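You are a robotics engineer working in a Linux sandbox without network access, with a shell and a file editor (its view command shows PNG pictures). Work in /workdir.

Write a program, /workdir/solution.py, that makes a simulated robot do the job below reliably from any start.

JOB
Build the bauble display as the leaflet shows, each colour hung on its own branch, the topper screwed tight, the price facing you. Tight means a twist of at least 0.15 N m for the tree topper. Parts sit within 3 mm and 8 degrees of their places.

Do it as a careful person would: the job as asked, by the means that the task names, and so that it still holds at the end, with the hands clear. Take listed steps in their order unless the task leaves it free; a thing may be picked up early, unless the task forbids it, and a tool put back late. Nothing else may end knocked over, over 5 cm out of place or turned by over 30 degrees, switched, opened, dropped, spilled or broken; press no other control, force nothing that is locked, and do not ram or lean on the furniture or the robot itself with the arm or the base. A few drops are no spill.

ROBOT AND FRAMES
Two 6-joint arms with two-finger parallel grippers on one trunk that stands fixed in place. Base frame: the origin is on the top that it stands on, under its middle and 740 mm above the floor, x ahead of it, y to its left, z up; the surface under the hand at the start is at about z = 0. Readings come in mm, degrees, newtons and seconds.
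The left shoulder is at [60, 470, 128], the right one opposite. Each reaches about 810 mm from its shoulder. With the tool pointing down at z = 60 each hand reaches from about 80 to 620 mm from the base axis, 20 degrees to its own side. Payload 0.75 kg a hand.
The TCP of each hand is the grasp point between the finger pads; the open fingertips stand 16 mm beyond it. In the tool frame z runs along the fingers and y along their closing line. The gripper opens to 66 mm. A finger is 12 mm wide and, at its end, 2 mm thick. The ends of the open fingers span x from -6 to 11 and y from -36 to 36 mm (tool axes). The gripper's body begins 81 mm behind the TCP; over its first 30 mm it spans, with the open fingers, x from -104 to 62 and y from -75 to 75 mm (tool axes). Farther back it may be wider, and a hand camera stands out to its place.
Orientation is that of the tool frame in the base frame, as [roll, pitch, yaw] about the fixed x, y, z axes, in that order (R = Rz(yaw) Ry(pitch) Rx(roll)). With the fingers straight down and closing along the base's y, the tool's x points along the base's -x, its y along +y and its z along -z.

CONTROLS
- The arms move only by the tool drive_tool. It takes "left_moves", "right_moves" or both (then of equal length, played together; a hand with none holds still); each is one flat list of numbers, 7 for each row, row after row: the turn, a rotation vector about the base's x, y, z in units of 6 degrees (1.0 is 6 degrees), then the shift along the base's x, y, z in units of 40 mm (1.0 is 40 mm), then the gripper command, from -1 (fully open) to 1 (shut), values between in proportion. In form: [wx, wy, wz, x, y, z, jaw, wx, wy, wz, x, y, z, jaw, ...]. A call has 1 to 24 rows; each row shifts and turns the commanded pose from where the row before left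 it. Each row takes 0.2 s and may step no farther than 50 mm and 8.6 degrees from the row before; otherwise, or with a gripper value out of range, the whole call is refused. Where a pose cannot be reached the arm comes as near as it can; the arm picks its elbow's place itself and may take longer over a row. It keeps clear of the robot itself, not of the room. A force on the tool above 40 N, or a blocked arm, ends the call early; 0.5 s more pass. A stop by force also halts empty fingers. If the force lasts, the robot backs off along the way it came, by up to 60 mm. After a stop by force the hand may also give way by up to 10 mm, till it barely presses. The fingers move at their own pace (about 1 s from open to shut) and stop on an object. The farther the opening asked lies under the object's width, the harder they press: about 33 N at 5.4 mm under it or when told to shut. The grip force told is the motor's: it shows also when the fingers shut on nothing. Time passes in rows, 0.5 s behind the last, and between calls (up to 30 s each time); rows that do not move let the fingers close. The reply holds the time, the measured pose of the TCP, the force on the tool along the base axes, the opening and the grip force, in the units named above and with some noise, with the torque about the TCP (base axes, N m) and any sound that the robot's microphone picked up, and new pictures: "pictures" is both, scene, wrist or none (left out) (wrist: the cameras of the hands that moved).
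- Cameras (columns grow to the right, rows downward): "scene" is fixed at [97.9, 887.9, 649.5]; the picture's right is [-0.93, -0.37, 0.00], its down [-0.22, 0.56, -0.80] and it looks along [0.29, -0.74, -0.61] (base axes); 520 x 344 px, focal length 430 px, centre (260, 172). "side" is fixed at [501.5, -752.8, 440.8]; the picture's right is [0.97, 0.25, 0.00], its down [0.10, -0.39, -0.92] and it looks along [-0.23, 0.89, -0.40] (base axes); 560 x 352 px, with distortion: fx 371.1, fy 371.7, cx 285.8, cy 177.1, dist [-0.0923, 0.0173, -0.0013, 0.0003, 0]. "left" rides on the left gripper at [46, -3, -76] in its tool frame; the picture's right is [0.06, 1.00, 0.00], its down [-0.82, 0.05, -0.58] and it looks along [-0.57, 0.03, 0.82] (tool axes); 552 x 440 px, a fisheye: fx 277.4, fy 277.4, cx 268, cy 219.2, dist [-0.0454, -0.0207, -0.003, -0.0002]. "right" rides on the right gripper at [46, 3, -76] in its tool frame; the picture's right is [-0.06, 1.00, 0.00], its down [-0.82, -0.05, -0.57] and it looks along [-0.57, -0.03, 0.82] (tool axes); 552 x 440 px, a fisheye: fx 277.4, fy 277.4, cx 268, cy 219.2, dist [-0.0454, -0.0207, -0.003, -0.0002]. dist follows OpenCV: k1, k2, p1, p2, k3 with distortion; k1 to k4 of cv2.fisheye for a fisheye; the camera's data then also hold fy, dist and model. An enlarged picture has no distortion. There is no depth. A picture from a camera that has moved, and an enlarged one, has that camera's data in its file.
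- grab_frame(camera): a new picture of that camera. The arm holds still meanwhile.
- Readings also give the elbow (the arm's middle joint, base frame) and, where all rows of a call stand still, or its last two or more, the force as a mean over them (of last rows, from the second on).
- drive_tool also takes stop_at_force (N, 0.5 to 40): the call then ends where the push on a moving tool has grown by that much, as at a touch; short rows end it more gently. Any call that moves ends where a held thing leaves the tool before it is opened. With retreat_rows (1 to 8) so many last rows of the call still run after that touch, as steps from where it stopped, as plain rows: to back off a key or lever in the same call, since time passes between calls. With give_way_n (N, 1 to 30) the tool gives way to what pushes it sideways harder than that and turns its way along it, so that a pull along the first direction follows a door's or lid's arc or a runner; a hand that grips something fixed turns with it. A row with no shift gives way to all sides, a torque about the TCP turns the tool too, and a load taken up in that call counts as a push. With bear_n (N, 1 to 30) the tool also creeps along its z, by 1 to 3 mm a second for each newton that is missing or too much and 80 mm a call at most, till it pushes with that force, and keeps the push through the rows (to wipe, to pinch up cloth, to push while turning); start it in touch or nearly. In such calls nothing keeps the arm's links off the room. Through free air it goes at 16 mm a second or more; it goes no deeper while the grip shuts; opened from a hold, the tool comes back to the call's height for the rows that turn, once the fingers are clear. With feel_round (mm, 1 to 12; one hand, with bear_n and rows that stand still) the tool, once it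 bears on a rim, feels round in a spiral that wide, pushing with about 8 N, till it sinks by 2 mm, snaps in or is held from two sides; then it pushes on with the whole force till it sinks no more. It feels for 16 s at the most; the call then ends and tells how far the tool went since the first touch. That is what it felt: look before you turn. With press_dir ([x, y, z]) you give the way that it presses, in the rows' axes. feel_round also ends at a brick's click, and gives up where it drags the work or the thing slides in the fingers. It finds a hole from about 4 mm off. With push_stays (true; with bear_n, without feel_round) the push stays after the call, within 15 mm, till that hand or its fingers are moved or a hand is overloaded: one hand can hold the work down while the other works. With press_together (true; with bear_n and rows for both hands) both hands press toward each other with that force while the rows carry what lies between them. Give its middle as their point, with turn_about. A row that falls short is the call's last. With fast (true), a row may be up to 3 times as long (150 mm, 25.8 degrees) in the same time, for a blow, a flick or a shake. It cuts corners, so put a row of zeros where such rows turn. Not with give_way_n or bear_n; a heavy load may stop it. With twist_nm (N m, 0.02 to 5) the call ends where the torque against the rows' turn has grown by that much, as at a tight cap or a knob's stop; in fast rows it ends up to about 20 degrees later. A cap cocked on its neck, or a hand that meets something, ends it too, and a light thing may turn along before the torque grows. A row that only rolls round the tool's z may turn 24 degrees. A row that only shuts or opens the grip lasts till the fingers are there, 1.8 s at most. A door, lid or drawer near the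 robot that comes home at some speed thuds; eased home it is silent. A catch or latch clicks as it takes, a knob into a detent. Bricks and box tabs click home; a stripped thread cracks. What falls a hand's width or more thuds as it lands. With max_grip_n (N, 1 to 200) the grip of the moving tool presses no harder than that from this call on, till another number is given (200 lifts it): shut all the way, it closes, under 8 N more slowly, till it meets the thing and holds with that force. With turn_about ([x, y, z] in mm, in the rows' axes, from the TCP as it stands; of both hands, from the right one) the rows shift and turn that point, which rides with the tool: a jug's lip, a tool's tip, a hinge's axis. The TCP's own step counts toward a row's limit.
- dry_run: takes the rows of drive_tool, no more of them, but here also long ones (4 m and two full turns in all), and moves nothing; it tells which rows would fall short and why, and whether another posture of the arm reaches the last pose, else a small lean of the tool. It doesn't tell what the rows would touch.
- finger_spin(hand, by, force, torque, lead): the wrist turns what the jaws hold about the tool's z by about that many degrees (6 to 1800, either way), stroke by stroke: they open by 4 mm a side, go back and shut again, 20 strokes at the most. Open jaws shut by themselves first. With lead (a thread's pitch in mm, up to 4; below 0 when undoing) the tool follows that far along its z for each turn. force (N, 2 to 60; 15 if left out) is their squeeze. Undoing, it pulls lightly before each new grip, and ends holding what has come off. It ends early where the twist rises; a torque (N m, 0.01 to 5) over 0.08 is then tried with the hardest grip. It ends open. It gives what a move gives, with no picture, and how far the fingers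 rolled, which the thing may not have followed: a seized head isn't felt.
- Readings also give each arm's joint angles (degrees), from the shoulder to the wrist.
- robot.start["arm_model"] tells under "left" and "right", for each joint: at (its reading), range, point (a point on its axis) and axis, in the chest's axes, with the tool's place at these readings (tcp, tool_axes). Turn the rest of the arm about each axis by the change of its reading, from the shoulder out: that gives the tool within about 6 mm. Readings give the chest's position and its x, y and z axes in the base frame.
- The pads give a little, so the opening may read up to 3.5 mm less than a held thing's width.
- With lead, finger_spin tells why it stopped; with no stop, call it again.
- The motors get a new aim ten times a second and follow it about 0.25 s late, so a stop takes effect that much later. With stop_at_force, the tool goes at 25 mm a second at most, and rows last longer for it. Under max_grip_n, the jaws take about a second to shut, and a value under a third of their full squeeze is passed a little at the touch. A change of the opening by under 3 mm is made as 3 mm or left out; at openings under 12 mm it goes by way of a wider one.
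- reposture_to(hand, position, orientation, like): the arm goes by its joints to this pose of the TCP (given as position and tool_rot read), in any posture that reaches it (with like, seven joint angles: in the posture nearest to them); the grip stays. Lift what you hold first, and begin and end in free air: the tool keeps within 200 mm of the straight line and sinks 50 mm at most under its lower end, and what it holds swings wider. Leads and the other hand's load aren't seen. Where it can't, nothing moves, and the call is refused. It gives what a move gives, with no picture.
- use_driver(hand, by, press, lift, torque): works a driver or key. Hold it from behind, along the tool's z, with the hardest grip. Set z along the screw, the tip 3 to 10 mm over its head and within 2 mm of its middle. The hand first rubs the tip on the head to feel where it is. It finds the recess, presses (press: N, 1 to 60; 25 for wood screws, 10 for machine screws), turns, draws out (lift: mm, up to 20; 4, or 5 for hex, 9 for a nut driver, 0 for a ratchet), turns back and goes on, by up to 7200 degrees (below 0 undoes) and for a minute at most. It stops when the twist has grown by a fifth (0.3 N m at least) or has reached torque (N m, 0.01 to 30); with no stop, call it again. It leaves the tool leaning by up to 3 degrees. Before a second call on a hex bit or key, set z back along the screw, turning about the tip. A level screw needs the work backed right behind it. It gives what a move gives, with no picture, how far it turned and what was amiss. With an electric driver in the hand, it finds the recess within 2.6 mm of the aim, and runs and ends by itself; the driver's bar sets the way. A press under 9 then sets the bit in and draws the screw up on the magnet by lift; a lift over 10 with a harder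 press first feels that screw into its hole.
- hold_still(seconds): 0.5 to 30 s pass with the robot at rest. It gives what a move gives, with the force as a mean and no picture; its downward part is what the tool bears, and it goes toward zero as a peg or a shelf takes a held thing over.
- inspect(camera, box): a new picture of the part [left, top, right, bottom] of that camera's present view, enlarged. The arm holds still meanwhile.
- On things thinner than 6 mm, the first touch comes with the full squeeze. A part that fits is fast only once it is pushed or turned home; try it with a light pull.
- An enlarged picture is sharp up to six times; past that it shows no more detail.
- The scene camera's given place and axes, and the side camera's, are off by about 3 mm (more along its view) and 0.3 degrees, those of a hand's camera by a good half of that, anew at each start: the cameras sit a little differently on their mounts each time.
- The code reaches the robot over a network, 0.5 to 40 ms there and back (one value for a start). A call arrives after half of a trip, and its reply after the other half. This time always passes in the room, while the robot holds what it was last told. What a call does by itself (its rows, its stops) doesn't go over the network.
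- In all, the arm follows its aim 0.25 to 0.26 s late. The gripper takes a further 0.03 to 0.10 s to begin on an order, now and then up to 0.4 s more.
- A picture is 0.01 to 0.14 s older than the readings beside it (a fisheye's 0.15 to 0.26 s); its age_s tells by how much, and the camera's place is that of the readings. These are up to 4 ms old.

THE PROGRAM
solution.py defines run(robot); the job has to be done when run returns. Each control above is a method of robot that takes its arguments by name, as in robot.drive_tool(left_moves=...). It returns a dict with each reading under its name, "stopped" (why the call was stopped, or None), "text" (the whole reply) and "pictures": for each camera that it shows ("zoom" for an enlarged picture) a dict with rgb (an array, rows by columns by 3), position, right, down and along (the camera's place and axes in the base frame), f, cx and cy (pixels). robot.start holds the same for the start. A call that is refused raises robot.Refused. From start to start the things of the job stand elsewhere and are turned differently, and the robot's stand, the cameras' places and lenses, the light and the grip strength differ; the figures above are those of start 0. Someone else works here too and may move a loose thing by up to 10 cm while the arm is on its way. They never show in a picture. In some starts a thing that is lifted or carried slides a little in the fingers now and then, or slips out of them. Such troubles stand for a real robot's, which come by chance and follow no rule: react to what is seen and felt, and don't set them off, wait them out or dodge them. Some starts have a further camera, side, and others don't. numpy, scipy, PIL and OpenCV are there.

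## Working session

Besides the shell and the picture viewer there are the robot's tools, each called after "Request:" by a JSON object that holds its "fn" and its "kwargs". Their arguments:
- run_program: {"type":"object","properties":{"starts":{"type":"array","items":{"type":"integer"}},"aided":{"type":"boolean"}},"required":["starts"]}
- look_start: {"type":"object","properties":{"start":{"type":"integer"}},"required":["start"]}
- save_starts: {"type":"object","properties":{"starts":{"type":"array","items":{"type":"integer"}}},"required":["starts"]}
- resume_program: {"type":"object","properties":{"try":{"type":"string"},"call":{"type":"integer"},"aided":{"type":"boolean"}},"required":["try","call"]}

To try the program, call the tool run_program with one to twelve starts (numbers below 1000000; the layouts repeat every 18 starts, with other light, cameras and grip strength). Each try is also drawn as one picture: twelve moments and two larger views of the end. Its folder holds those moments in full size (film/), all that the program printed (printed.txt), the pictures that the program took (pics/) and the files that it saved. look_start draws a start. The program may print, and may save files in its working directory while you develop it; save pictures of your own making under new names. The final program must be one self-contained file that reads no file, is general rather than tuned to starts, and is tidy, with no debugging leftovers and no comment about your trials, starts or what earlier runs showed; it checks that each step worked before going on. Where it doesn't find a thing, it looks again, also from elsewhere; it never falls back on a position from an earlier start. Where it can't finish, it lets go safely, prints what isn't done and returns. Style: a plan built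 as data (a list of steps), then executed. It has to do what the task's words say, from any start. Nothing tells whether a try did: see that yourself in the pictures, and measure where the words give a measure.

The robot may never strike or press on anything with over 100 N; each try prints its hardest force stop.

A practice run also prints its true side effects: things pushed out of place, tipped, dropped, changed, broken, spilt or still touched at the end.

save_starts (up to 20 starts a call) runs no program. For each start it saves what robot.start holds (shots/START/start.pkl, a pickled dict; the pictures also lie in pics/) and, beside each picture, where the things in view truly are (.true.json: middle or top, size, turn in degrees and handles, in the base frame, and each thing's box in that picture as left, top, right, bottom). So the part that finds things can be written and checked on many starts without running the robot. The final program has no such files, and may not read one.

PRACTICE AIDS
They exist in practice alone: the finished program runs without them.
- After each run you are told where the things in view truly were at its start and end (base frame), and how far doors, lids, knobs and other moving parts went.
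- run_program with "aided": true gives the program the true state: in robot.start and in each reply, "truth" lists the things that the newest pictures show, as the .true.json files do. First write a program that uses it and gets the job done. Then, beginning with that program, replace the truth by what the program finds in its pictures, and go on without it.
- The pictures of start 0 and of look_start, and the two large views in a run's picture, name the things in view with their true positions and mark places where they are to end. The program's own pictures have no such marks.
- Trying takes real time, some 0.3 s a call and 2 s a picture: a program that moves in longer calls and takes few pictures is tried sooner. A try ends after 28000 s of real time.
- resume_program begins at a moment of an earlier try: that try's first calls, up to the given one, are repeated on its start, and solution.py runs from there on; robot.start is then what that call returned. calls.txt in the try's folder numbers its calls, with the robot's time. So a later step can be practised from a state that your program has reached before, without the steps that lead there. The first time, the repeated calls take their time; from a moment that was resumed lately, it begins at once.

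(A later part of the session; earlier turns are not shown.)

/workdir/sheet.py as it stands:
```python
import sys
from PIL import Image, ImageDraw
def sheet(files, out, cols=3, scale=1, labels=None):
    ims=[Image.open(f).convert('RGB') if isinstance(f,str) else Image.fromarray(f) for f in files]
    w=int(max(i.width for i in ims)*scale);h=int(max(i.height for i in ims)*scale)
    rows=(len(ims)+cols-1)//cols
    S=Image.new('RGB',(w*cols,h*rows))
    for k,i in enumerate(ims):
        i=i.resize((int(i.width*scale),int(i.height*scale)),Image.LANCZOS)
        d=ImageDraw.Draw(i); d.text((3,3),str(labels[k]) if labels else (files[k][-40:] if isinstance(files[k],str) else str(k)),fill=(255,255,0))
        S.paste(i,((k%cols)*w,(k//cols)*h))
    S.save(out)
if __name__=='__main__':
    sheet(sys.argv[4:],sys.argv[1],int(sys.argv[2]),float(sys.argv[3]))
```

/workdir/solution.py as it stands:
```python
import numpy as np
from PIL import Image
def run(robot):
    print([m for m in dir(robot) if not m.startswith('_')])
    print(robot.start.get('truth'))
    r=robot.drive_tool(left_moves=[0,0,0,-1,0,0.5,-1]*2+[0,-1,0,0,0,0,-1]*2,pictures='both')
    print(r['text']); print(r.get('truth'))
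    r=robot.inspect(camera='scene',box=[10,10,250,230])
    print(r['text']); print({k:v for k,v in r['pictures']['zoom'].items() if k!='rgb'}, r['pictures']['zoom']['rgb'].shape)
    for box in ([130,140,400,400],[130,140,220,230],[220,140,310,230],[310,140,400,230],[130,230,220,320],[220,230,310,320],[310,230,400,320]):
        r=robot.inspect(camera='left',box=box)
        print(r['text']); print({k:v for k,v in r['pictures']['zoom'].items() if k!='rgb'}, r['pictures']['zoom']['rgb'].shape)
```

Request:
{"fn": "run_program", "kwargs": {"starts": [13], "aided": true}}

```text
start 13: the program ran to its end; ended at 2 s after 9 calls; force stops 0; side effects: none; picture: runs/002_start13/film.png
truly, at the start (base frame, mm): marble base middle [406.0, 141.0, 141.0], turned -72.0 degrees; long sleeve middle [428.0, 24.0, 38.0], turned -89.0 degrees; longest branch middle [305.0, -213.0, 7.0], turned 5.0 degrees; hooked bauble middle [309.0, 472.0, 47.0], turned -94.0 degrees; hooked bauble middle [365.0, 409.0, 47.0], turned -94.0 degrees; hooked bauble middle [362.0, 349.0, 47.0], turned -94.0 degrees; hooked bauble middle [489.0, 461.0, 47.0], turned -94.0 degrees; short sleeve middle [176.0, 220.0, 18.0], turned -85.0 degrees; long branch middle [381.0, -150.0, 7.0], turned 3.0 degrees; hooked bauble middle [302.0, 352.0, 47.0], turned -94.0 degrees; hooked bauble middle [429.0, 465.0, 47.0], turned -94.0 degrees; short sleeve middle [286.0, 179.0, 18.0], turned -94.0 degrees; short branch middle [343.0, -100.0, 7.0], turned -1.0 degrees; hooked bauble middle [369.0, 469.0, 47.0], turned -94.0 degrees; hooked bauble middle [422.0, 345.0, 47.0], turned -94.0 degrees; short sleeve middle [344.0, 279.0, 18.0], turned -126.0 degrees
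truly, at the end (base frame, mm): marble base middle [406.0, 141.0, 141.0], turned -72.0 degrees; long sleeve middle [428.0, 24.0, 38.0], turned -89.0 degrees; longest branch middle [305.0, -213.0, 7.0], turned 5.0 degrees; hooked bauble middle [309.0, 472.0, 47.0], turned -94.0 degrees; hooked bauble middle [365.0, 409.0, 47.0], turned -94.0 degrees; hooked bauble middle [362.0, 349.0, 47.0], turned -94.0 degrees; hooked bauble middle [489.0, 461.0, 47.0], turned -94.0 degrees; short sleeve middle [176.0, 220.0, 18.0], turned -85.0 degrees; long branch middle [381.0, -150.0, 7.0], turned 3.0 degrees; hooked bauble middle [302.0, 352.0, 47.0], turned -94.0 degrees; hooked bauble middle [429.0, 465.0, 47.0], turned -94.0 degrees; short sleeve middle [286.0, 179.0, 18.0], turned -94.0 degrees; short branch middle [343.0, -100.0, 7.0], turned -1.0 degrees; hooked bauble middle [369.0, 469.0, 47.0], turned -94.0 degrees; hooked bauble middle [422.0, 345.0, 47.0], turned -94.0 degrees; short sleeve middle [344.0, 279.0, 18.0], turned -126.0 degrees
-94.0, 'tilt': 0, 'foot_top_z': [7.0, 87.0]}, {'name': 'short sleeve', 'centre': [344.0, 279.0, 18.0], 'size': [22.0, 22.0, 36.0], 'yaw': -126.0, 'tilt': 0, 'foot_top_z': [0.0, 36.0]}]
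1.56 times; it has an f, cx and cy of its own
{'position': array([ 75.7, 831.3, 654.4]), 'right': array([-0.9326, -0.3609,  0.    ]), 'down': array([-0.2327,  0.6014, -0.7643]), 'along': array([ 0.2759, -0.7128, -0.6448]), 'f': 738.9, 'cx': 406.5, 'cy': 253.3, 'age_s': 0.118} (344, 520, 3)
1.45 times; it has an f, cx and cy of its own
{'position': array([224.4, 202.4, 327.5]), 'right': array([-0.0587,  0.9982,  0.0119]), 'down': array([0.6925, 0.0321, 0.7207]), 'along': array([ 0.719 ,  0.0505, -0.6932]), 'f': 403.6, 'cx': 284.1, 'cy': 156.0, 'age_s': 0.172} (552, 552, 3)
5.00 times; it has an f, cx and cy of its own
{'position': array([224.4, 202.4, 327.4]), 'right': array([-0.0586,  0.9982,  0.0121]), 'down': array([0.6922, 0.0319, 0.721 ]), 'along': array([ 0.7193,  0.0506, -0.6928]), 'f': 1387.0, 'cx': 794.9, 'cy': 473.9, 'age_s': 0.159} (552, 552, 3)
5.88 times; it has an f, cx and cy of its own
{'position': array([224.5, 202.5, 327.4]), 'right': array([-0.0581,  0.9982,  0.0124]), 'down': array([0.692 , 0.0314, 0.7213]), 'along': array([ 0.7196,  0.0505, -0.6926]), 'f': 1629.8, 'cx': 294.7, 'cy': 487.1, 'age_s': 0.156} (552, 552, 3)
5.10 times; it has an f, cx and cy of its own
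{'position': array([224.5, 202.5, 327.4]), 'right': array([-0.058 ,  0.9982,  0.0126]), 'down': array([0.6918, 0.0312, 0.7214]), 'along': array([ 0.7198,  0.0506, -0.6924]), 'f': 1414.5, 'cx': -216.0, 'cy': 476.0, 'age_s': 0.176} (552, 552, 3)
4.82 times; it has an f, cx and cy of its own
{'position': array([224.5, 202.5, 327.4]), 'right': array([-0.058 ,  0.9982,  0.0128]), 'down': array([0.6916, 0.031 , 0.7216]), 'along': array([ 0.72  ,  0.0506, -0.6922]), 'f': 1336.8, 'cx': 786.2, 'cy': -37.7, 'age_s': 0.172} (552, 552, 3)
5.71 times; it has an f, cx and cy of its own
{'position': array([224.5, 202.5, 327.3]), 'right': array([-0.058 ,  0.9982,  0.0129]), 'down': array([0.6915, 0.0309, 0.7217]), 'along': array([ 0.7201,  0.0507, -0.6921]), 'f': 1584.0, 'cx': 294.2, 'cy': -62.2, 'age_s': 0.159} (552, 552, 3)
4.92 times; it has an f, cx and cy of its own
{'position': array([224.5, 202.5, 327.3]), 'right': array([-0.0579,  0.9982,  0.0129]), 'down': array([0.6915, 0.0309, 0.7218]), 'along': array([ 0.7202,  0.0507, -0.692 ]), 'f': 1365.8, 'cx': -208.6, 'cy': -41.4, 'age_s': 0.179} (552, 552, 3)
```

```bash
cd /workdir; ls -R runs/002_start13; cat runs/002_start13/calls.txt; head -c 6000 runs/002_start13/printed.txt
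```

```text
runs/002_start13:
calls.txt
film
film.png
pics
printed.txt
solution.py

runs/002_start13/film:
00_0s.png
01_0s.png
02_0s.png
03_1s.png
04_1s.png
05_1s.png
06_1s.png
07_1s.png
08_1s.png
09_2s.png
10_2s.png
11_2s.png

runs/002_start13/pics:
000_left.json
000_left.png
000_right.json
000_right.png
000_scene.json
000_scene.png
000_side.json
000_side.png
001_left.json
001_left.png
001_scene.json
001_scene.png
002_zoom.json
002_zoom.png
003_zoom.json
003_zoom.png
004_zoom.json
004_zoom.png
005_zoom.json
005_zoom.png
006_zoom.json
006_zoom.png
007_zoom.json
007_zoom.png
008_zoom.json
008_zoom.png
009_zoom.json
009_zoom.png
1 1.4 s drive_tool
2 1.4 s inspect
3 1.4 s inspect
4 1.4 s inspect
5 1.4 s inspect
6 1.5 s inspect
7 1.5 s inspect
8 1.5 s inspect
9 1.5 s inspect
['Refused', 'start']
[{'name': 'marble base', 'centre': [406.0, 141.0, 141.0], 'size': [130.0, 130.0, 283.0], 'yaw': -72.0, 'tilt': 0, 'foot_top_z': [0.0, 283.0]}, {'name': 'long sleeve', 'centre': [428.0, 24.0, 38.0], 'size': [22.0, 22.0, 75.0], 'yaw': -89.0, 'tilt': 0, 'foot_top_z': [0.0, 75.0]}, {'name': 'longest branch', 'centre': [305.0, -213.0, 7.0], 'size': [282.0, 24.0, 14.0], 'yaw': 5.0, 'tilt': 0, 'foot_top_z': [0.0, 14.0]}, {'name': 'hooked bauble', 'centre': [309.0, 472.0, 47.0], 'size': [40.0, 40.0, 80.0], 'yaw': -94.0, 'tilt': 0, 'foot_top_z': [7.0, 87.0]}, {'name': 'hooked bauble', 'centre': [365.0, 409.0, 47.0], 'size': [40.0, 40.0, 80.0], 'yaw': -94.0, 'tilt': 0, 'foot_top_z': [7.0, 87.0]}, {'name': 'hooked bauble', 'centre': [362.0, 349.0, 47.0], 'size': [40.0, 40.0, 80.0], 'yaw': -94.0, 'tilt': 0, 'foot_top_z': [7.0, 87.0]}, {'name': 'hooked bauble', 'centre': [489.0, 461.0, 47.0], 'size': [40.0, 40.0, 80.0], 'yaw': -94.0, 'tilt': 0, 'foot_top_z': [7.0, 87.0]}, {'name': 'short sleeve',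 'centre': [176.0, 220.0, 18.0], 'size': [22.0, 22.0, 36.0], 'yaw': -85.0, 'tilt': 0, 'foot_top_z': [0.0, 36.0]}, {'name': 'long branch', 'centre': [381.0, -150.0, 7.0], 'size': [234.0, 24.0, 14.0], 'yaw': 3.0, 'tilt': 0, 'foot_top_z': [0.0, 14.0]}, {'name': 'hooked bauble', 'centre': [302.0, 352.0, 47.0], 'size': [40.0, 40.0, 80.0], 'yaw': -94.0, 'tilt': 0, 'foot_top_z': [7.0, 87.0]}, {'name': 'hooked bauble', 'centre': [429.0, 465.0, 47.0], 'size': [40.0, 40.0, 80.0], 'yaw': -94.0, 'tilt': 0, 'foot_top_z': [7.0, 87.0]}, {'name': 'short sleeve', 'centre': [286.0, 179.0, 18.0], 'size': [22.0, 22.0, 36.0], 'yaw': -94.0, 'tilt': 0, 'foot_top_z': [0.0, 36.0]}, {'name': 'short branch', 'centre': [343.0, -100.0, 7.0], 'size': [186.0, 24.0, 14.0], 'yaw': -1.0, 'tilt': 0, 'foot_top_z': [0.0, 14.0]}, {'name': 'hooked bauble', 'centre': [369.0, 469.0, 47.0], 'size': [40.0, 40.0, 80.0], 'yaw': -94.0, 'tilt': 0, 'foot_top_z': [7.0, 87.0]}, {'name': 'hooked bauble', 'centre': [422.0, 345.0, 47.0], 'size': [40.0, 40.0, 80.0], 'yaw': -94.0, 'tilt': 0, 'foot_top_z': [7.0, 87.0]}, {'name': 'short sleeve', 'centre': [344.0, 279.0, 18.0], 'size': [22.0, 22.0, 36.0], 'yaw': -126.0, 'tilt': 0, 'foot_top_z': [0.0, 36.0]}]
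clock: 1.4
left_position: [284.7, 207.4, 263.2]
left_tool_rot: [178.8, 10.9, 179.8]
left_contact_force: [9.7, -11.7, 7.0]
left_ft_torque: [0.14, 0.2, 0.04]
left_grip_width: 65.9
left_grip_force: 0.2
left_joint angles: [55.0, -6.1, 0.0, 91.0, -9.5, 89.8, 54.4]
left_elbow: [75.8, 448.0, 433.0]
right_position: [346.3, -70.8, 222.6]
right_tool_rot: [-179.3, -0.7, -179.9]
right_contact_force: [-1.2, -2.4, -1.3]
right_ft_torque: [-0.02, -0.07, -0.01]
right_grip_width: 65.9
right_grip_force: 0.1
right_joint angles: [54.3, 30.1, 0.0, 47.5, 0.2, 103.5, 54.1]
right_elbow: [178.1, -306.1, 358.2]
left joints allow a turn about the tool's z of: [230.0, -120.0]
chest position: [-0.2, 0.1, 127.9]
chest axes: [[1.0, 0.0, 0.0], [0.0, 1.0, 0.0], [0.0, 0.0, 1.0]]
[{'name': 'marble base', 'centre': [406.0, 141.0, 141.0], 'size': [130.0, 130.0, 283.0], 'yaw': -72.0, 'tilt': 0, 'foot_top_z': [0.0, 283.0]}, {'name': 'long sleeve', 'centre': [428.0, 24.0, 38.0], 'size': [22.0, 22.0, 75.0], 'yaw': -89.0, 'tilt': 0, 'foot_top_z': [0.0, 75.0]}, {'name': 'longest branch', 'centre': [305.0, -213.0, 7.0], 'size': [282.0, 24.0, 14.0], 'yaw': 5.0, 'tilt': 0, 'foot_top_z': [0.0, 14.0]}, {'name': 'hooked bauble', 'centre': [309.0, 472.0, 47.0], 'size': [40.0, 40.0, 80.0], 'yaw': -94.0, 'tilt': 0, 'foot_top_z': [7.0, 87.0]}, {'name': 'hooked bauble', 'centre': [365.0, 409.0, 47.0], 'size': [40.0, 40.0, 80.0], 'yaw': -94.0, 'tilt': 0, 'foot_top_z': [7.0, 87.0]}, {'name': 'hooked bauble', 'centre': [362.0, 349.0, 47.0], 'size': [40.0, 40.0, 80.0], 'yaw': -94.0, 'tilt': 0, 'foot_top_z': [7.0, 87.0]}, {'name': 'hooked bauble', 'centre': [489.0, 461.0, 47.0], 'size': [40.0, 40.0, 80.0], 'yaw': -94.0, 'tilt': 0, 'foot_top_z': [7.0, 87.0]}, {'name': 'short sleeve', 'centre': [176.0, 220.0, 18.0], 'size': [22.0,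 22.0, 36.0], 'yaw': -85.0, 'tilt': 0, 'foot_top_z': [0.0, 36.0]}, {'name': 'long branch', 'centre': [381.0, -150.0, 7.0], 'size': [234.0, 24.0, 14.0], 'yaw': 3.0, 'tilt': 0, 'foot_top_z': [0.0, 14.0]}, {'name': 'hooked bauble', 'centre': [302.0, 352.0, 47.0], 'size': [40.0, 40.0, 80.0], 'yaw': -94.0, 'tilt': 0, 'foot_top_z': [7.0, 87.0]}, {'name': 'hooked bauble', 'centre': [429.0, 465.0, 47.0], 'size': [40.0, 40.0, 80.0], 'yaw': -94.0, 'tilt': 0, 'foot_top_z': [7.0, 87.0]}, {'name': 'short sleeve', 'centre': [286.0, 179.0, 18.0], 'size': [22.0, 22.0, 36.0], 'yaw': -94.0, 'tilt': 0, 'foot_top_z': [0.0, 36.0]}, {'name': 'short branch', 'centre': [343.0, -100.0, 7.0], 'size': [186.0, 24.0, 14.0], 'yaw': -1.0, 'tilt': 0, 'foot_top_z': [0.0, 14.0]}, {'name': 'hooked bauble', 'centre': [369.0, 469.0, 47.0], 'size': [40.0, 40.0, 80.0], 'yaw': -94.0, 'tilt': 0, 'foot_top_z': [7.0, 87.0]}, {'name': 'hooked bauble', 'centre': [422.0, 345.0, 47.0], 'size': [40.0, 40.0, 80.0], 'yaw': -94.0, 'tilt': 0, 'foot_top_z': [7.0, 87.0]}, {'name': 'short sleeve', 'centre': [344.0, 279.0, 18.0], 'size': [22.0, 22.0, 36.0], 'yaw': -126.0, 'tilt': 0, 'foot_top_z': [0.0, 36.0]}]
1.56 times; it has an f, cx and cy of its own
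{'position': array([ 75.7, 831.3, 654.4]), 'right': array([-0.9326, -0.3609,  0.    ]), 'down': array([-0.2327,  0.6014, -0.7643]), 'along': array([ 0.2759, -0.7128, -0.6448]), 'f': 738.9, 'cx': 406.5, 'cy': 253.3, 'age_s': 0.118} (344, 520, 3)
1.45 times; it has an f, cx and cy of its own
{'position': array([224.4, 202.4, 327.5]), 'right': array([-0.0587,  0.9982,  0.0119]), 'down': array([0.6925, 0.0321, 0.7207]), 'along': array([ 0.719 ,  0.0505, -0.6932]), 'f': 403.6, 'cx': 284.1, 'cy': 156.0, 'age_s': 0.172} (552, 552, 3)
5.00 times; it has an f, cx and cy of its own
{'position': array([224.4, 202.4, 327.4]), 'right': array([-0.0586,  0.9982,  0.0121]), 'down': array([0.6922, 0.0319, 0.721 ]), 'along': array([ 0.7193,  0.0506
```

View /workdir/runs/002_start13/film.png

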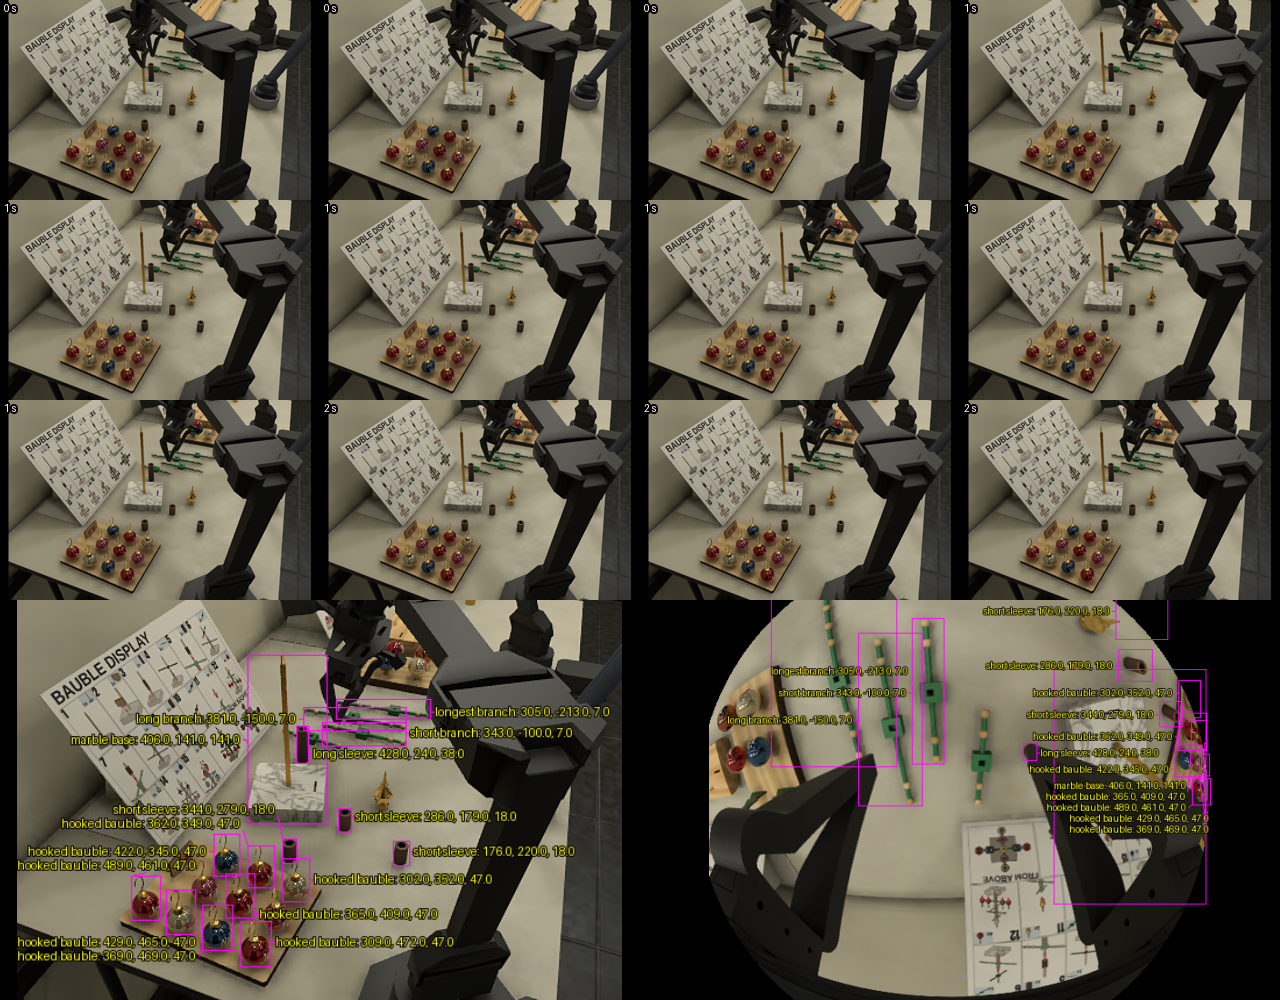

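```bash
cd /workdir; python3 sheet.py v/a.png 3 1 runs/002_start13/pics/00{4,5,6,7,8,9}_zoom.png;python3 sheet.py v/b.png 3 1 runs/002_start13/pics/00{2,3}_zoom.png runs/002_start13/pics/001_left.png
```

```text
(no output)
```

View /workdir/v/a.png

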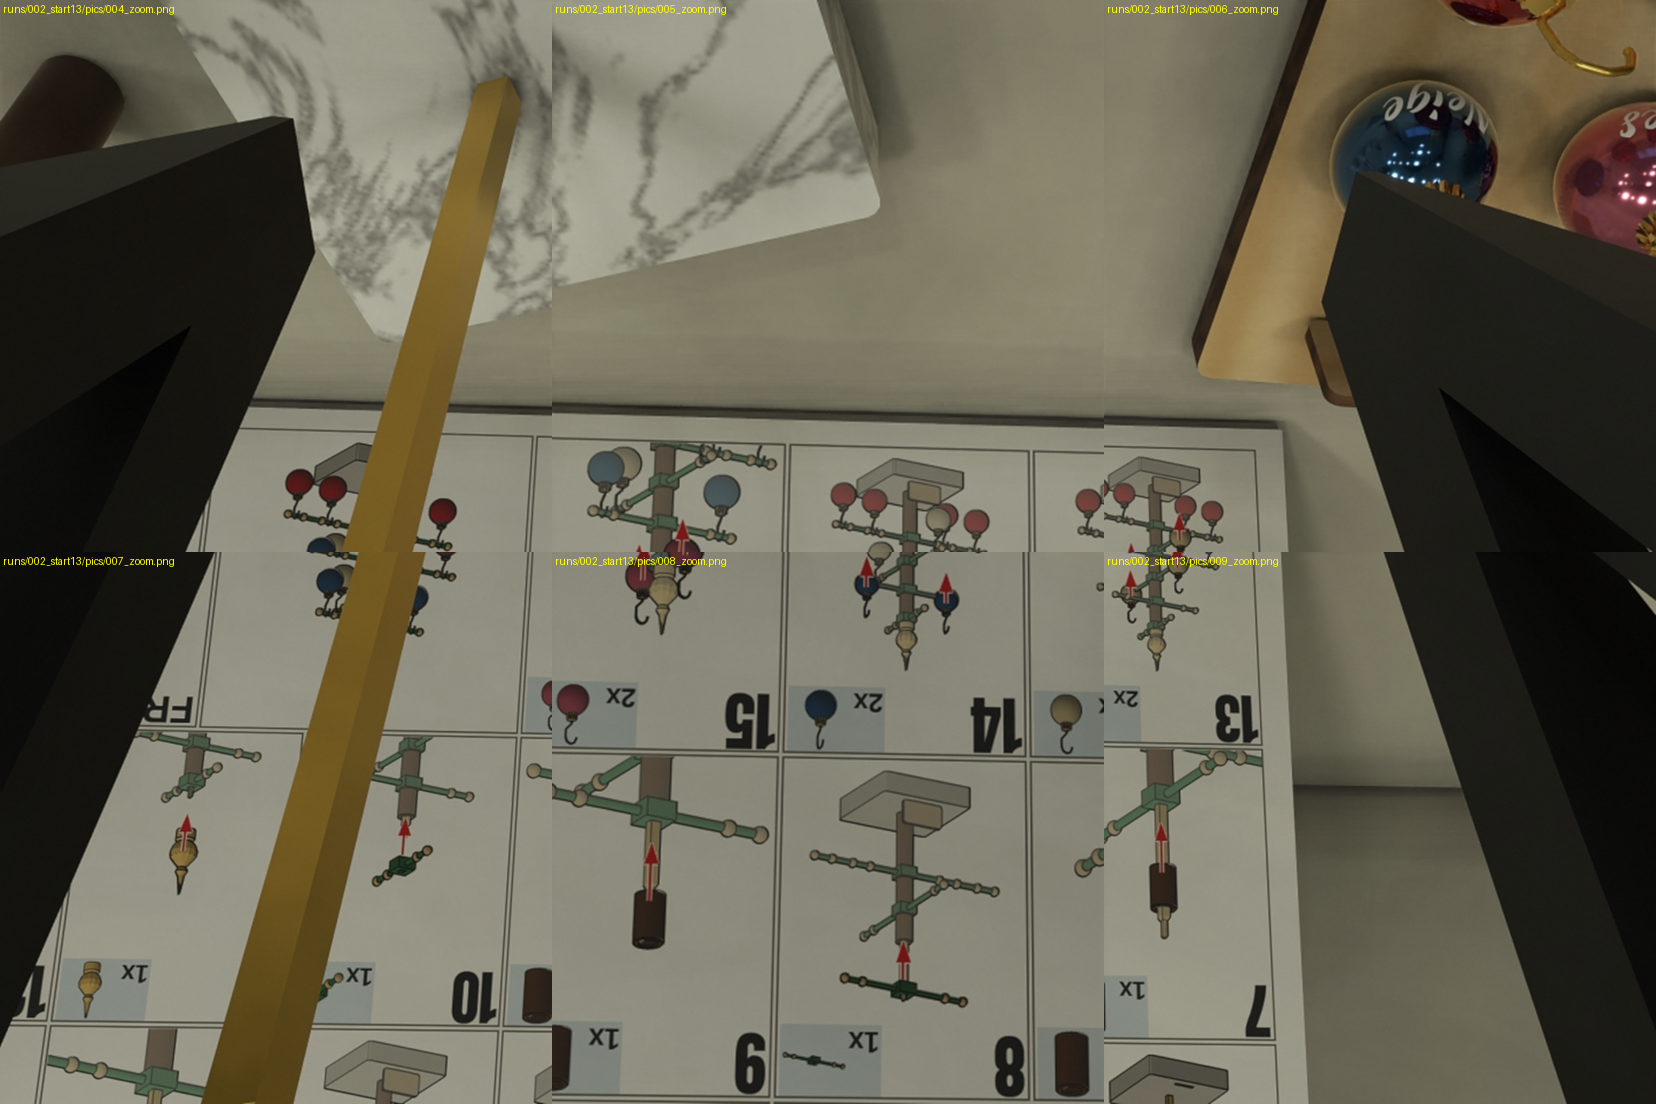

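View /workdir/v/b.png

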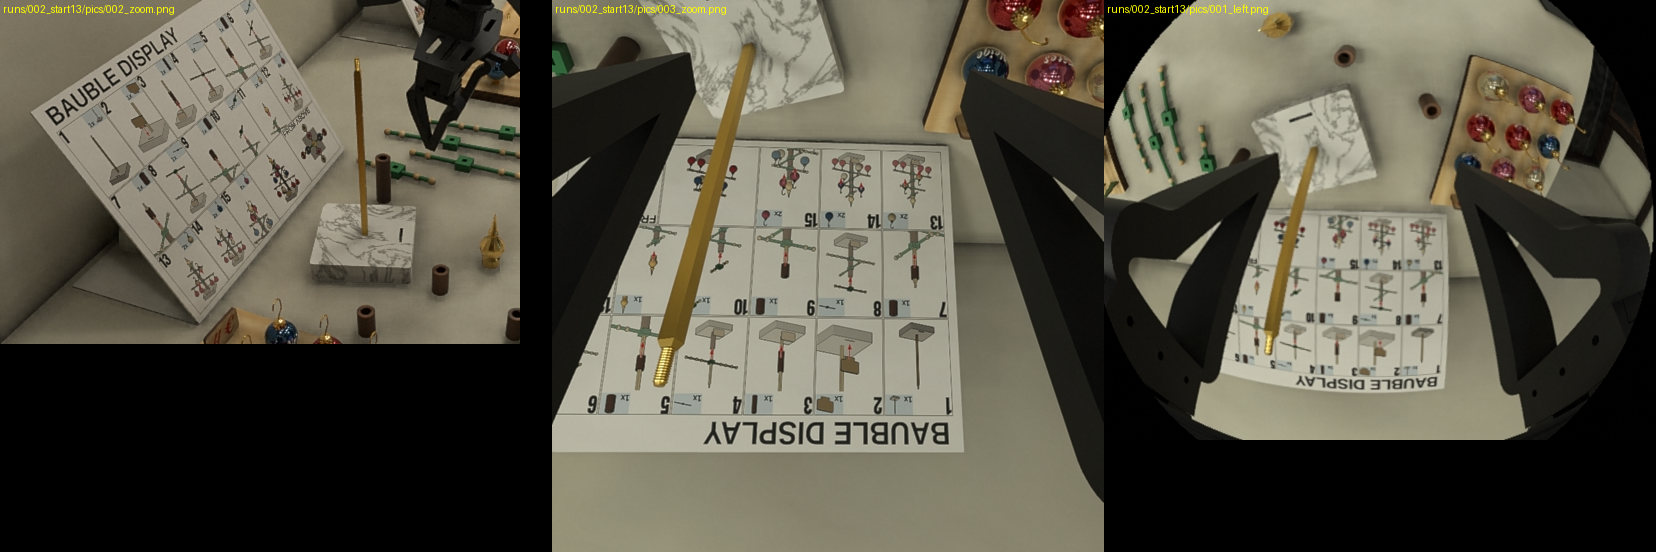

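```bash
cd /workdir; cat > lib0.py <<'E'
import numpy as np, pickle, cv2
from scipy.spatial.transform import Rotation as Rot
LOG=[]
def rpy(a): return Rot.from_euler('xyz',a,degrees=True).as_matrix()
def rv(v): return Rot.from_rotvec(np.radians(v)).as_matrix()
def vr(R): return np.degrees(Rot.from_matrix(R).as_rotvec())
DOWN=rpy([180,0,180])
class Rec:
    def __init__(s,robot): s.r=robot; s.start=robot.start; s.Refused=robot.Refused; s.last=robot.start; LOG.append(('start',{},robot.start))
    def __getattr__(s,n):
        def f(**k):
            r=getattr(s.r,n)(**k); LOG.append((n,k,r))
            if 'left_position' in r or 'right_position' in r: s.last={**s.last,**r}
            return r
        return f
def save(): pickle.dump(LOG,open('log.pkl','wb'))
class Arm:
    def __init__(s,robot,side):
        s.r=robot; s.side=side; s.p,s.R=s.read(); s.jaw=-1
    def read(s):
        l=s.r.last; return np.array(l[s.side+'_position']),rpy(l[s.side+'_tool_rot'])
    def move(s,p=None,R=None,step=40,turn=7,rest=1,**k):
        p=s.p if p is None else np.array(p,float); R=s.R if R is None else R
        w=vr(R@s.R.T); d=p-s.p
        n=int(max(1,np.ceil(np.linalg.norm(d)/step),np.ceil(np.linalg.norm(w)/turn)))
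        rows=[[*(w/n/6),*(d/n/40),s.jaw]]*n+[[0]*6+[s.jaw]]*rest
        for i in range(0,len(rows),24):
            r=s.r.drive_tool(**{s.side+'_moves':[float(x) for row in rows[i:i+24] for x in row]},**k)
            if r['stopped']: print('stopped',r['stopped']); break
        s.p,s.R=p,R
        return r
    def err(s):
        p,R=s.read(); return np.round(p-s.p,1),np.round(vr(R@s.R.T),1)
E
cat lib0.py > solution.py; cat >> solution.py <<'E'
def run(robot):
    robot=Rec(robot)
    try:
        L=Arm(robot,'left'); R=Arm(robot,'right')
        L.move([230,300,330],rv([0,-20,0])@DOWN); print(L.err())
        R.move([330,-20,330],rv([0,0,10])@rv([0,-20,0])@DOWN); print(R.err())
        robot.grab_frame(camera='right')
        for y in (170,250,330):
          for x in (200,280,360):
            robot.inspect(camera='right',box=[x,y,x+90,y+90])
        R.move([300,-200,300],DOWN); print(R.err())
        L.move([390,290,320],rv([0,0,-10])@rv([0,-15,0])@DOWN); print(L.err())
        robot.grab_frame(camera='left')
        for y in (170,250,330):
          for x in (120,200,280):
            robot.inspect(camera='left',box=[x,y,x+90,y+90])
        L.move([300,250,300],DOWN); print(L.err())
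        for ax in range(3):
          for sg in (1,-1):
            for i in range(10):
                d=np.zeros(3); d[ax]=sg*1.5
                r=L.move(L.p+d); print(ax,sg,L.read()[0],*L.err(),r['left_contact_force'],r['left_joint angles'])
        for i in range(4):
            r=robot.hold_still(seconds=2); print(L.read()[0],*L.err(),r['left_contact_force'])
        print(r['text'])
    finally: save()
E
```

```text
(no output)
```

Request:
{"fn": "run_program", "kwargs": {"starts": [13]}}

```text
start 13: the program ran to its end; ended at 74 s after 89 calls; force stops 0; side effects: none; picture: runs/003_start13/film.png
truly, at the start (base frame, mm): marble base middle [406.0, 141.0, 141.0], turned -72.0 degrees; long sleeve middle [428.0, 24.0, 38.0], turned -89.0 degrees; longest branch middle [305.0, -213.0, 7.0], turned 5.0 degrees; hooked bauble middle [309.0, 472.0, 47.0], turned -94.0 degrees; hooked bauble middle [365.0, 409.0, 47.0], turned -94.0 degrees; hooked bauble middle [362.0, 349.0, 47.0], turned -94.0 degrees; hooked bauble middle [489.0, 461.0, 47.0], turned -94.0 degrees; short sleeve middle [176.0, 220.0, 18.0], turned -85.0 degrees; long branch middle [381.0, -150.0, 7.0], turned 3.0 degrees; hooked bauble middle [302.0, 352.0, 47.0], turned -94.0 degrees; hooked bauble middle [429.0, 465.0, 47.0], turned -94.0 degrees; short sleeve middle [286.0, 179.0, 18.0], turned -94.0 degrees; short branch middle [343.0, -100.0, 7.0], turned -1.0 degrees; hooked bauble middle [369.0, 469.0, 47.0], turned -94.0 degrees; hooked bauble middle [422.0, 345.0, 47.0], turned -94.0 degrees; short sleeve middle [344.0, 279.0, 18.0], turned -126.0 degrees
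truly, at the end (base frame, mm): marble base middle [406.0, 141.0, 141.0], turned -72.0 degrees; long sleeve middle [428.0, 24.0, 38.0], turned -89.0 degrees; longest branch middle [305.0, -213.0, 7.0], turned 5.0 degrees; hooked bauble middle [309.0, 472.0, 47.0], turned -94.0 degrees; hooked bauble middle [365.0, 409.0, 47.0], turned -94.0 degrees; hooked bauble middle [362.0, 349.0, 47.0], turned -94.0 degrees; hooked bauble middle [489.0, 461.0, 47.0], turned -94.0 degrees; short sleeve middle [176.0, 220.0, 18.0], turned -85.0 degrees; long branch middle [381.0, -150.0, 7.0], turned 3.0 degrees; hooked bauble middle [302.0, 352.0, 47.0], turned -94.0 degrees; hooked bauble middle [429.0, 465.0, 47.0], turned -94.0 degrees; short sleeve middle [286.0, 179.0, 18.0], turned -94.0 degrees; short branch middle [343.0, -100.0, 7.0], turned -1.0 degrees; hooked bauble middle [369.0, 469.0, 47.0], turned -94.0 degrees; hooked bauble middle [422.0, 345.0, 47.0], turned -94.0 degrees; short sleeve middle [344.0, 279.0, 18.0], turned -126.0 degrees
 0.0, 78.9, 0.0, 105.6, 42.3]
2 1 [298.3 251.1 316.3] [-1.7  1.1  2.8] [-0.3 -0.4 -0.2] [-9.0, 7.6, -11.4] [42.6, -4.9, 0.0, 78.6, 0.0, 105.8, 42.3]
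2 1 [298.3 250.9 318.6] [-1.7  0.9  3.6] [-0.4 -0.5 -0.2] [-10.2, 7.9, -12.4] [42.6, -4.8, 0.0, 78.1, 0.0, 106.2, 42.3]
2 -1 [298.3 250.9 318.6] [-1.7  0.9  5.1] [-0.4 -0.5 -0.2] [-6.8, 5.3, -7.2] [42.6, -4.8, 0.0, 78.1, 0.0, 106.2, 42.3]
2 -1 [298.8 250.5 318.6] [-1.2  0.5  6.6] [-0.5 -0.6 -0.2] [-0.7, -0.3, 4.5] [42.6, -4.8, 0.0, 78.1, 0.0, 106.0, 42.3]
2 -1 [299.4 250.1 317. ] [-0.6  0.1  6.5] [-0.6 -0.6 -0.2] [2.0, -1.0, 6.7] [42.6, -4.8, 0.0, 78.4, 0.0, 105.6, 42.3]
2 -1 [299.4 249.9 315. ] [-0.6 -0.1  6. ] [-0.5 -0.6 -0.2] [1.7, -2.5, 7.0] [42.6, -4.8, 0.0, 78.8, 0.0, 105.3, 42.3]
2 -1 [299.9 249.7 313.7] [-0.1 -0.3  6.2] [-0.5 -0.6 -0.2] [1.3, -2.0, 6.3] [42.6, -4.8, 0.0, 79.0, 0.0, 105.0, 42.3]
2 -1 [300.  249.2 312.6] [ 0.  -0.8  6.6] [-0.5 -0.6 -0.2] [2.6, -2.0, 7.4] [42.6, -4.8, 0.0, 79.2, 0.0, 104.8, 42.3]
2 -1 [300.1 249.2 309.4] [ 0.1 -0.8  4.9] [-0.4 -0.4 -0.2] [3.7, -3.6, 8.4] [42.6, -4.8, 0.0, 79.9, 0.0, 104.4, 42.3]
2 -1 [300.2 249.3 307.6] [ 0.2 -0.7  4.6] [-0.3 -0.4 -0.2] [2.8, -4.7, 7.5] [42.6, -4.8, 0.0, 80.2, 0.0, 104.1, 42.3]
2 -1 [300.4 249.  305.4] [ 0.4 -1.   3.9] [-0.2 -0.3 -0.2] [2.9, -3.7, 6.0] [42.6, -4.8, 0.0, 80.7, 0.0, 103.8, 42.3]
2 -1 [300.5 249.1 303.3] [ 0.5 -0.9  3.3] [-0.2 -0.2 -0.2] [5.0, -5.7, 8.2] [42.6, -4.8, 0.0, 81.1, 0.0, 103.4, 42.3]
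[300.5 249.1 303.3] [ 0.5 -0.9  3.3] [-0.2 -0.2 -0.2] [4.4, -5.4, 8.3]
[300.5 249.1 303.2] [ 0.5 -0.9  3.2] [-0.2 -0.2 -0.2] [4.9, -4.6, 6.8]
[300.5 249.1 303.2] [ 0.5 -0.9  3.2] [-0.2 -0.2 -0.2] [4.6, -5.7, 7.9]
[300.5 249.1 303.2] [ 0.5 -0.9  3.2] [-0.2 -0.2 -0.2] [4.8, -5.5, 8.0]
clock: 74.0
left_position: [300.5, 249.1, 303.2]
left_tool_rot: [-179.8, 0.2, 179.8]
left_contact_force: [4.8, -5.5, 8.0]
left_mean force: [4.61, -5.69, 7.93]
left_ft_torque: [0.27, 0.18, 0.05]
left_grip_width: 65.9
left_grip_force: 0.0
left_joint angles: [42.6, -4.8, 0.0, 81.1, 0.0, 103.4, 42.3]
left_elbow: [85.1, 447.1, 432.1]
right_position: [307.6, -211.0, 277.2]
right_tool_rot: [-179.2, -5.3, 177.5]
right_contact_force: [11.4, 11.5, 7.1]
right_mean force: [10.63, 11.33, 7.34]
right_ft_torque: [0.06, -0.16, -0.07]
right_grip_width: 65.9
right_grip_force: 0.1
right_joint angles: [44.4, 3.4, 0.0, 76.5, 3.5, 104.3, 47.6]
right_elbow: [115.1, -416.0, 424.0]
chest position: [-0.2, 0.1, 127.9]
chest axes: [[1.0, 0.0, 0.0], [0.0, 1.0, 0.0], [0.0, 0.0, 1.0]]
```

```bash
cd /workdir; ls runs/003_start13 runs/003_start13/pics | head -70 | tr '\n' ' '; head -50 runs/003_start13/printed.txt | cut -c1-150
cat > mos.py <<'E'
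import pickle,sys,numpy as np,cv2
L=pickle.load(open('runs/003_start13/log.pkl','rb'))
for cam in ('right','left'):
    Z=[r['pictures']['zoom'] for n,k,r in L if n=='inspect' and k['camera']==cam]
    # mosaic on a virtual view
    f=1100; W,H=1500,1300
    p0=Z[0]; R0=np.array([p0['right'],p0['down'],p0['along']])
    c=np.mean([np.array([(276-z['cx'])/z['f'],(276-z['cy'])/z['f'],1]) for z in Z],0); c/=np.linalg.norm(c)
    x=np.cross([0,1,0],c); x/=np.linalg.norm(x); y=np.cross(c,x)
    V=np.array([-x,-y,c]).T
    out=np.zeros((H,W,3),np.uint8)
    for z in Z:
        K=np.array([[z['f'],0,z['cx']],[0,z['f'],z['cy']],[0,0,1]])
        M=K@V@np.linalg.inv(np.array([[f,0,W/2],[0,f,H/2],[0,0,1]]))
        w=cv2.warpPerspective(z['rgb'],M,(W,H),flags=cv2.WARP_INVERSE_MAP|cv2.INTER_LINEAR)
        m=cv2.warpPerspective(np.ones((552,552),np.uint8),M,(W,H),flags=cv2.WARP_INVERSE_MAP|cv2.INTER_NEAREST)>0
        m=cv2.erode(m.astype(np.uint8),np.ones((3,3)))>0
        out[m]=w[m]
    cv2.imwrite(f'v/{cam}.png',np.clip(out[...,::-1]*1.5,0,255).astype(np.uint8))
E
python3 mos.py
```

```text
runs/003_start13: calls.txt film film.png log.pkl pics printed.txt solution.py  runs/003_start13/pics: 000_left.json 000_left.png 000_right.json 000_right.png 000_scene.json 000_scene.png 000_side.json 000_side.png 003_right.json 003_right.png 004_zoom.json 004_zoom.png 005_zoom.json 005_zoom.png 006_zoom.json 006_zoom.png 007_zoom.json 007_zoom.png 008_zoom.json 008_zoom.png 009_zoom.json 009_zoom.png 010_zoom.json 010_zoom.png 011_zoom.json 011_zoom.png 012_zoom.json 012_zoom.png 016_left.json 016_left.png 017_zoom.json 017_zoom.png 018_zoom.json 018_zoom.png 019_zoom.json 019_zoom.png 020_zoom.json 020_zoom.png 021_zoom.json 021_zoom.png 022_zoom.json 022_zoom.png 023_zoom.json 023_zoom.png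 024_zoom.json 024_zoom.png 025_zoom.json 025_zoom.png (array([ 4.2, -4.4,  2.8]), array([-0.1,  0. , -0.2]))
(array([  2.8, -15.3, -26.5]), array([-0.2,  5.1, -2.5]))
(array([  7.8, -10.7, -22.6]), array([-0.7,  5.3, -2.5]))
(array([-0.3,  3.8,  2.7]), array([-0.5, -0. , -0.2]))
(array([ 3.6, -0.4,  2.2]), array([-0.2, -0.3, -0.2]))
0 1 [303.5 249.6 302.2] [ 2.  -0.4  2.2] [-0.2 -0.3 -0.2] [4.5, -3.3, 6.0] [42.1, -4.5, 0.0, 81.0, 0.0, 103.2, 41.9]
0 1 [303.5 249.5 302.2] [ 0.5 -0.5  2.2] [-0.2 -0.3 -0.2] [-3.0, 1.2, -2.1] [42.1, -4.5, 0.0, 81.0, 0.0, 103.2, 41.9]
0 1 [304.  250.1 302.2] [-0.5  0.1  2.2] [-0.2 -0.3 -0.2] [-4.8, 1.5, -4.2] [42.0, -4.5, 0.0, 81.0, 0.0, 103.2, 41.7]
0 1 [304.3 250.5 302.4] [-1.7  0.5  2.4] [-0.2 -0.3 -0.2] [-6.7, 4.9, -8.0] [42.0, -4.5, 0.0, 81.0, 0.0, 103.2, 41.7]
0 1 [306.1 251.1 303.6] [-1.4  1.1  3.6] [-0.3 -0.5 -0.3] [-10.0, 6.8, -10.6] [41.7, -4.5, 0.0, 80.7, 0.0, 103.2, 41.3]
0 1 [307.1 251.5 303.3] [-1.9  1.5  3.3] [-0.4 -0.5 -0.3] [-10.3, 8.0, -10.4] [41.5, -4.4, 0.0, 80.6, 0.0, 103.2, 41.2]
0 1 [309.  251.  303.5] [-1.5  1.   3.5] [-0.4 -0.5 -0.3] [-10.8, 8.0, -10.9] [41.3, -4.0, 0.0, 80.2, 0.0, 103.3, 41.0]
0 1 [310.  250.2 303.8] [-2.   0.2  3.8] [-0.4 -0.5 -0.3] [-11.6, 7.8, -10.8] [41.3, -3.8, 0.0, 79.9, 0.0, 103.3, 41.0]
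0 1 [311.6 250.7 303.7] [-1.9  0.7  3.7] [-0.4 -0.5 -0.3] [-9.9, 7.4, -9.5] [41.1, -3.6, 0.0, 79.6, 0.0, 103.4, 40.8]
0 1 [313.6 251.1 303.7] [-1.4  1.1  3.7] [-0.4 -0.5 -0.2] [-10.2, 8.1, -10.6] [40.8, -3.4, 0.0, 79.4, 0.0, 103.4, 40.6]
0 -1 [313.6 251.2 303.7] [0.1 1.2 3.7] [-0.4 -0.5 -0.2] [-5.4, 3.5, -5.5] [40.8, -3.4, 0.0, 79.4, 0.0, 103.4, 40.6]
0 -1 [313.6 251.2 303.7] [1.6 1.2 3.7] [-0.4 -0.5 -0.2] [-2.5, 3.7, -3.1] [40.8, -3.4, 0.0, 79.4, 0.0, 103.4, 40.6]
0 -1 [313.4 250.9 303.7] [2.9 0.9 3.7] [-0.4 -0.5 -0.2] [-0.2, 2.6, -1.4] [40.9, -3.4, 0.0, 79.4, 0.0, 103.4, 40.6]
0 -1 [311.9 249.4 303.5] [ 2.9 -0.6  3.5] [-0.4 -0.5 -0.2] [5.5, -3.3, 6.0] [41.2, -3.4, 0.0, 79.4, 0.0, 103.4, 40.9]
0 -1 [310.7 248.8 302.7] [ 3.2 -1.2  2.7] [-0.2 -0.3 -0.3] [6.4, -4.3, 7.0] [41.4, -3.4, 0.0, 79.6, 0.0, 103.4, 41.1]
0 -1 [310.5 249.  301.6] [ 4.5 -1.   1.6] [-0.1 -0.1 -0.3] [8.0, -5.0, 8.3] [41.4, -3.4, 0.0, 79.8, 0.0, 103.4, 41.1]
0 -1 [309.  248.6 300. ] [ 4.5 -1.4  0. ] [ 0.1  0.1 -0.2] [9.8, -7.1, 7.6] [41.6, -3.4, 0.0, 80.1, 0.0, 103.4, 41.4]
0 -1 [307.6 248.3 298.2] [ 4.6 -1.7 -1.8] [ 0.4  0.4 -0.2] [11.8, -8.8, 8.6] [41.9, -3.4, 0.0, 80.5, 0.0, 103.4, 41.6]
0 -1 [306.  247.7 297. ] [ 4.5 -2.3 -3. ] [ 0.5  0.5 -0.2] [11.8, -8.5, 7.8] [42.1, -3.4, 0.0, 80.8, 0.0, 103.4, 41.9]
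0 -1 [305.6 247.4 297.2] [ 5.6 -2.6 -2.8] [ 0.5  0.5 -0.2] [10.1, -8.6, 6.2] [42.2, -3.5, 0.0, 80.8, 0.0, 103.4, 42.0]
1 1 [304.4 248.3 297.9] [ 4.4 -3.2 -2.1] [ 0.4  0.4 -0.2] [10.9, -9.6, 8.1] [42.2, -3.8, 0.0, 81.0, 0.0, 103.4, 42.0]
1 1 [303.8 249.5 297.9] [ 3.8 -3.5 -2.1] [ 0.4  0.4 -0.2] [10.2, -10.0, 7.1] [42.1, -4.0, 0.0, 81.3, 0.0, 103.4, 41.8]
1 1 [303.4 250.6 297.9] [ 3.4 -3.9 -2.1] [ 0.4  0.5 -0.2] [10.0, -11.1, 9.0] [42.0, -4.2, 0.0, 81.5, 0.0, 103.4, 41.7]
1 1 [303.  252.4 298.1] [ 3.  -3.6 -1.9] [ 0.5  0.5 -0.3] [10.3, -10.9, 8.6] [41.8, -4.5, 0.0, 81.8, 0.0, 103.4, 41.5]
1 1 [303.5 252.9 298. ] [ 3.5 -4.6 -2. ] [ 0.5  0.5 -0.3] [9.8, -11.2, 8.7] [41.7, -4.5, 0.0, 81.8, 0.0, 103.4, 41.4]
1 1 [302.9 255.5 298. ] [ 2.9 -3.5 -2. ] [ 0.5  0.5 -0.3] [10.4, -10.0, 9.5] [41.5, -4.9, 0.0, 82.2, 0.0, 103.4, 41.1]
1 1 [303.  257.4 297.9] [ 3.  -3.1 -2.1] [ 0.5  0.5 -0.3] [10.8, -10.2, 9.1] [41.2, -5.1, 0.0, 82.4, 0.0, 103.4, 40.8]
1 1 [302.6 257.9 298. ] [ 2.6 -4.1 -2. ] [ 0.5  0.5 -0.3] [10.0, -10.7, 8.4] [41.2, -5.2, 0.0, 82.6, 0.0, 103.4, 40.8]
1 1 [302.9 260.  297.4] [ 2.9 -3.5 -2.6] [ 0.5  0.5 -0.2] [9.8, -10.6, 8.9] [40.9, -5.5, 0.0, 83.0, 0.0, 103.2, 40.6]
1 1 [302.8 261.7 297.9] [ 2.8 -3.3 -2.1] [ 0.4  0.5 -0.2] [10.4, -10.0, 9.7] [40.6, -5.7, 0.0, 83.1, 0.0, 103.2, 40.4]
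1 -1 [302.8 261.7 297.7] [ 2.8 -1.8 -2.3] [ 0.4  0.5 -0.2] [10.2, -8.5, 7.6] [40.6, -5.7, 0.0, 83.2, 0.0, 103.2, 40.4]
1 -1 [302.8 261.7 297.7] [ 2.8 -0.3 -2.3] [ 0.4  0.5 -0.2] [10.7, -8.0, 8.2] [40.6, -5.7, 0.0, 83.2, 0.0, 103.2, 40.4]
1 -1 [301.8 260.4 297.7] [ 1.8 -0.1 -2.3] [ 0.4  0.5 -0.2] [4.2, -3.2, 1.9] [40.9, -5.7, 0.0, 83.2, 0.0, 103.2, 40.7]
1 -1 [301.5 260.1 297.7] [ 1.5  1.1 -2.3] [ 0.4  0.5 -0.2] [0.5, 0.5, -3.2] [41.0, -5.7, 0.0, 83.2, 0.0, 103.2, 40.7]
1 -1 [300.4 258.1 299. ] [ 0.4  0.6 -1. ] [ 0.3  0.3 -0.2] [-3.8, 4.5, -7.8] [41.4, -5.7, 0.0, 83.0, 0.0, 103.2, 41.1]
1 -1 [300.  257.1 299.1] [ 0.   1.1 -0.9] [ 0.2  0.2 -0.2] [-2.3, 2.8, -3.6] [41.6, -5.7, 0.0, 82.9, 0.0, 103.1, 41.3]
1 -1 [299.6 255.1 301. ] [-0.4  0.6  1. ] [-0.  -0.1 -0.2] [-6.1, 6.6, -9.3] [41.9, -5.7, 0.0, 82.6, 0.0, 103.1, 41.6]
1 -1 [299.3 254.6 301.7] [-0.7  1.6  1.7] [-0.1 -0.2 -0.2] [-6.8, 7.6, -9.6] [42.0, -5.7, 0.0, 82.4, 0.0, 103.1, 41.8]
1 -1 [299.3 253.1 303.6] [-0.7  1.6  3.6] [-0.4 -0.5 -0.2] [-9.2, 9.1, -10.3] [42.2, -5.7, 0.0, 82.0, 0.0, 103.1, 42.0]
1 -1 [299.5 251.6 303.7] [-0.5  1.6  3.7] [-0.4 -0.5 -0.2] [-7.7, 8.5, -10.5] [42.4, -5.5, 0.0, 81.8, 0.0, 103.1, 42.1]
2 1 [299.8 250.7 305.5] [-0.2  0.7  4. ] [-0.4 -0.4 -0.2] [-8.7, 9.1, -10.7] [42.4, -5.2, 0.0, 81.1, 0.0, 103.6, 42.2]
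2 1 [299.3 251.1 305.9] [-0.7  1.1  2.9] [-0.3 -0.3 -0.2] [-9.2, 7.1, -10.7] [42.4, -5.2, 0.0, 81.1, 0.0, 103.8, 42.2]
2 1 [299.6 251.  307.7] [-0.4  1.   3.2] [-0.3 -0.4 -0.2] [-9.4, 8.5, -10.8] [42.4, -5.1, 0.0, 80.6, 0.0, 104.1, 42.2]
2 1 [299.2 251.5 309.5] [-0.8  1.5  3.5] [-0.3 -0.4 -0.2] [-7.7, 8.8, -10.5] [42.4, -5.1, 0.0, 80.3, 0.0, 104.4, 42.2]
2 1 [298.9 251.  311.3] [-1.1  1.   3.8] [-0.4 -0.5 -0.2] [-8.2, 9.6, -10.8] [42.5, -5.1, 0.0, 79.9, 0.0, 104.7, 42.3]
```

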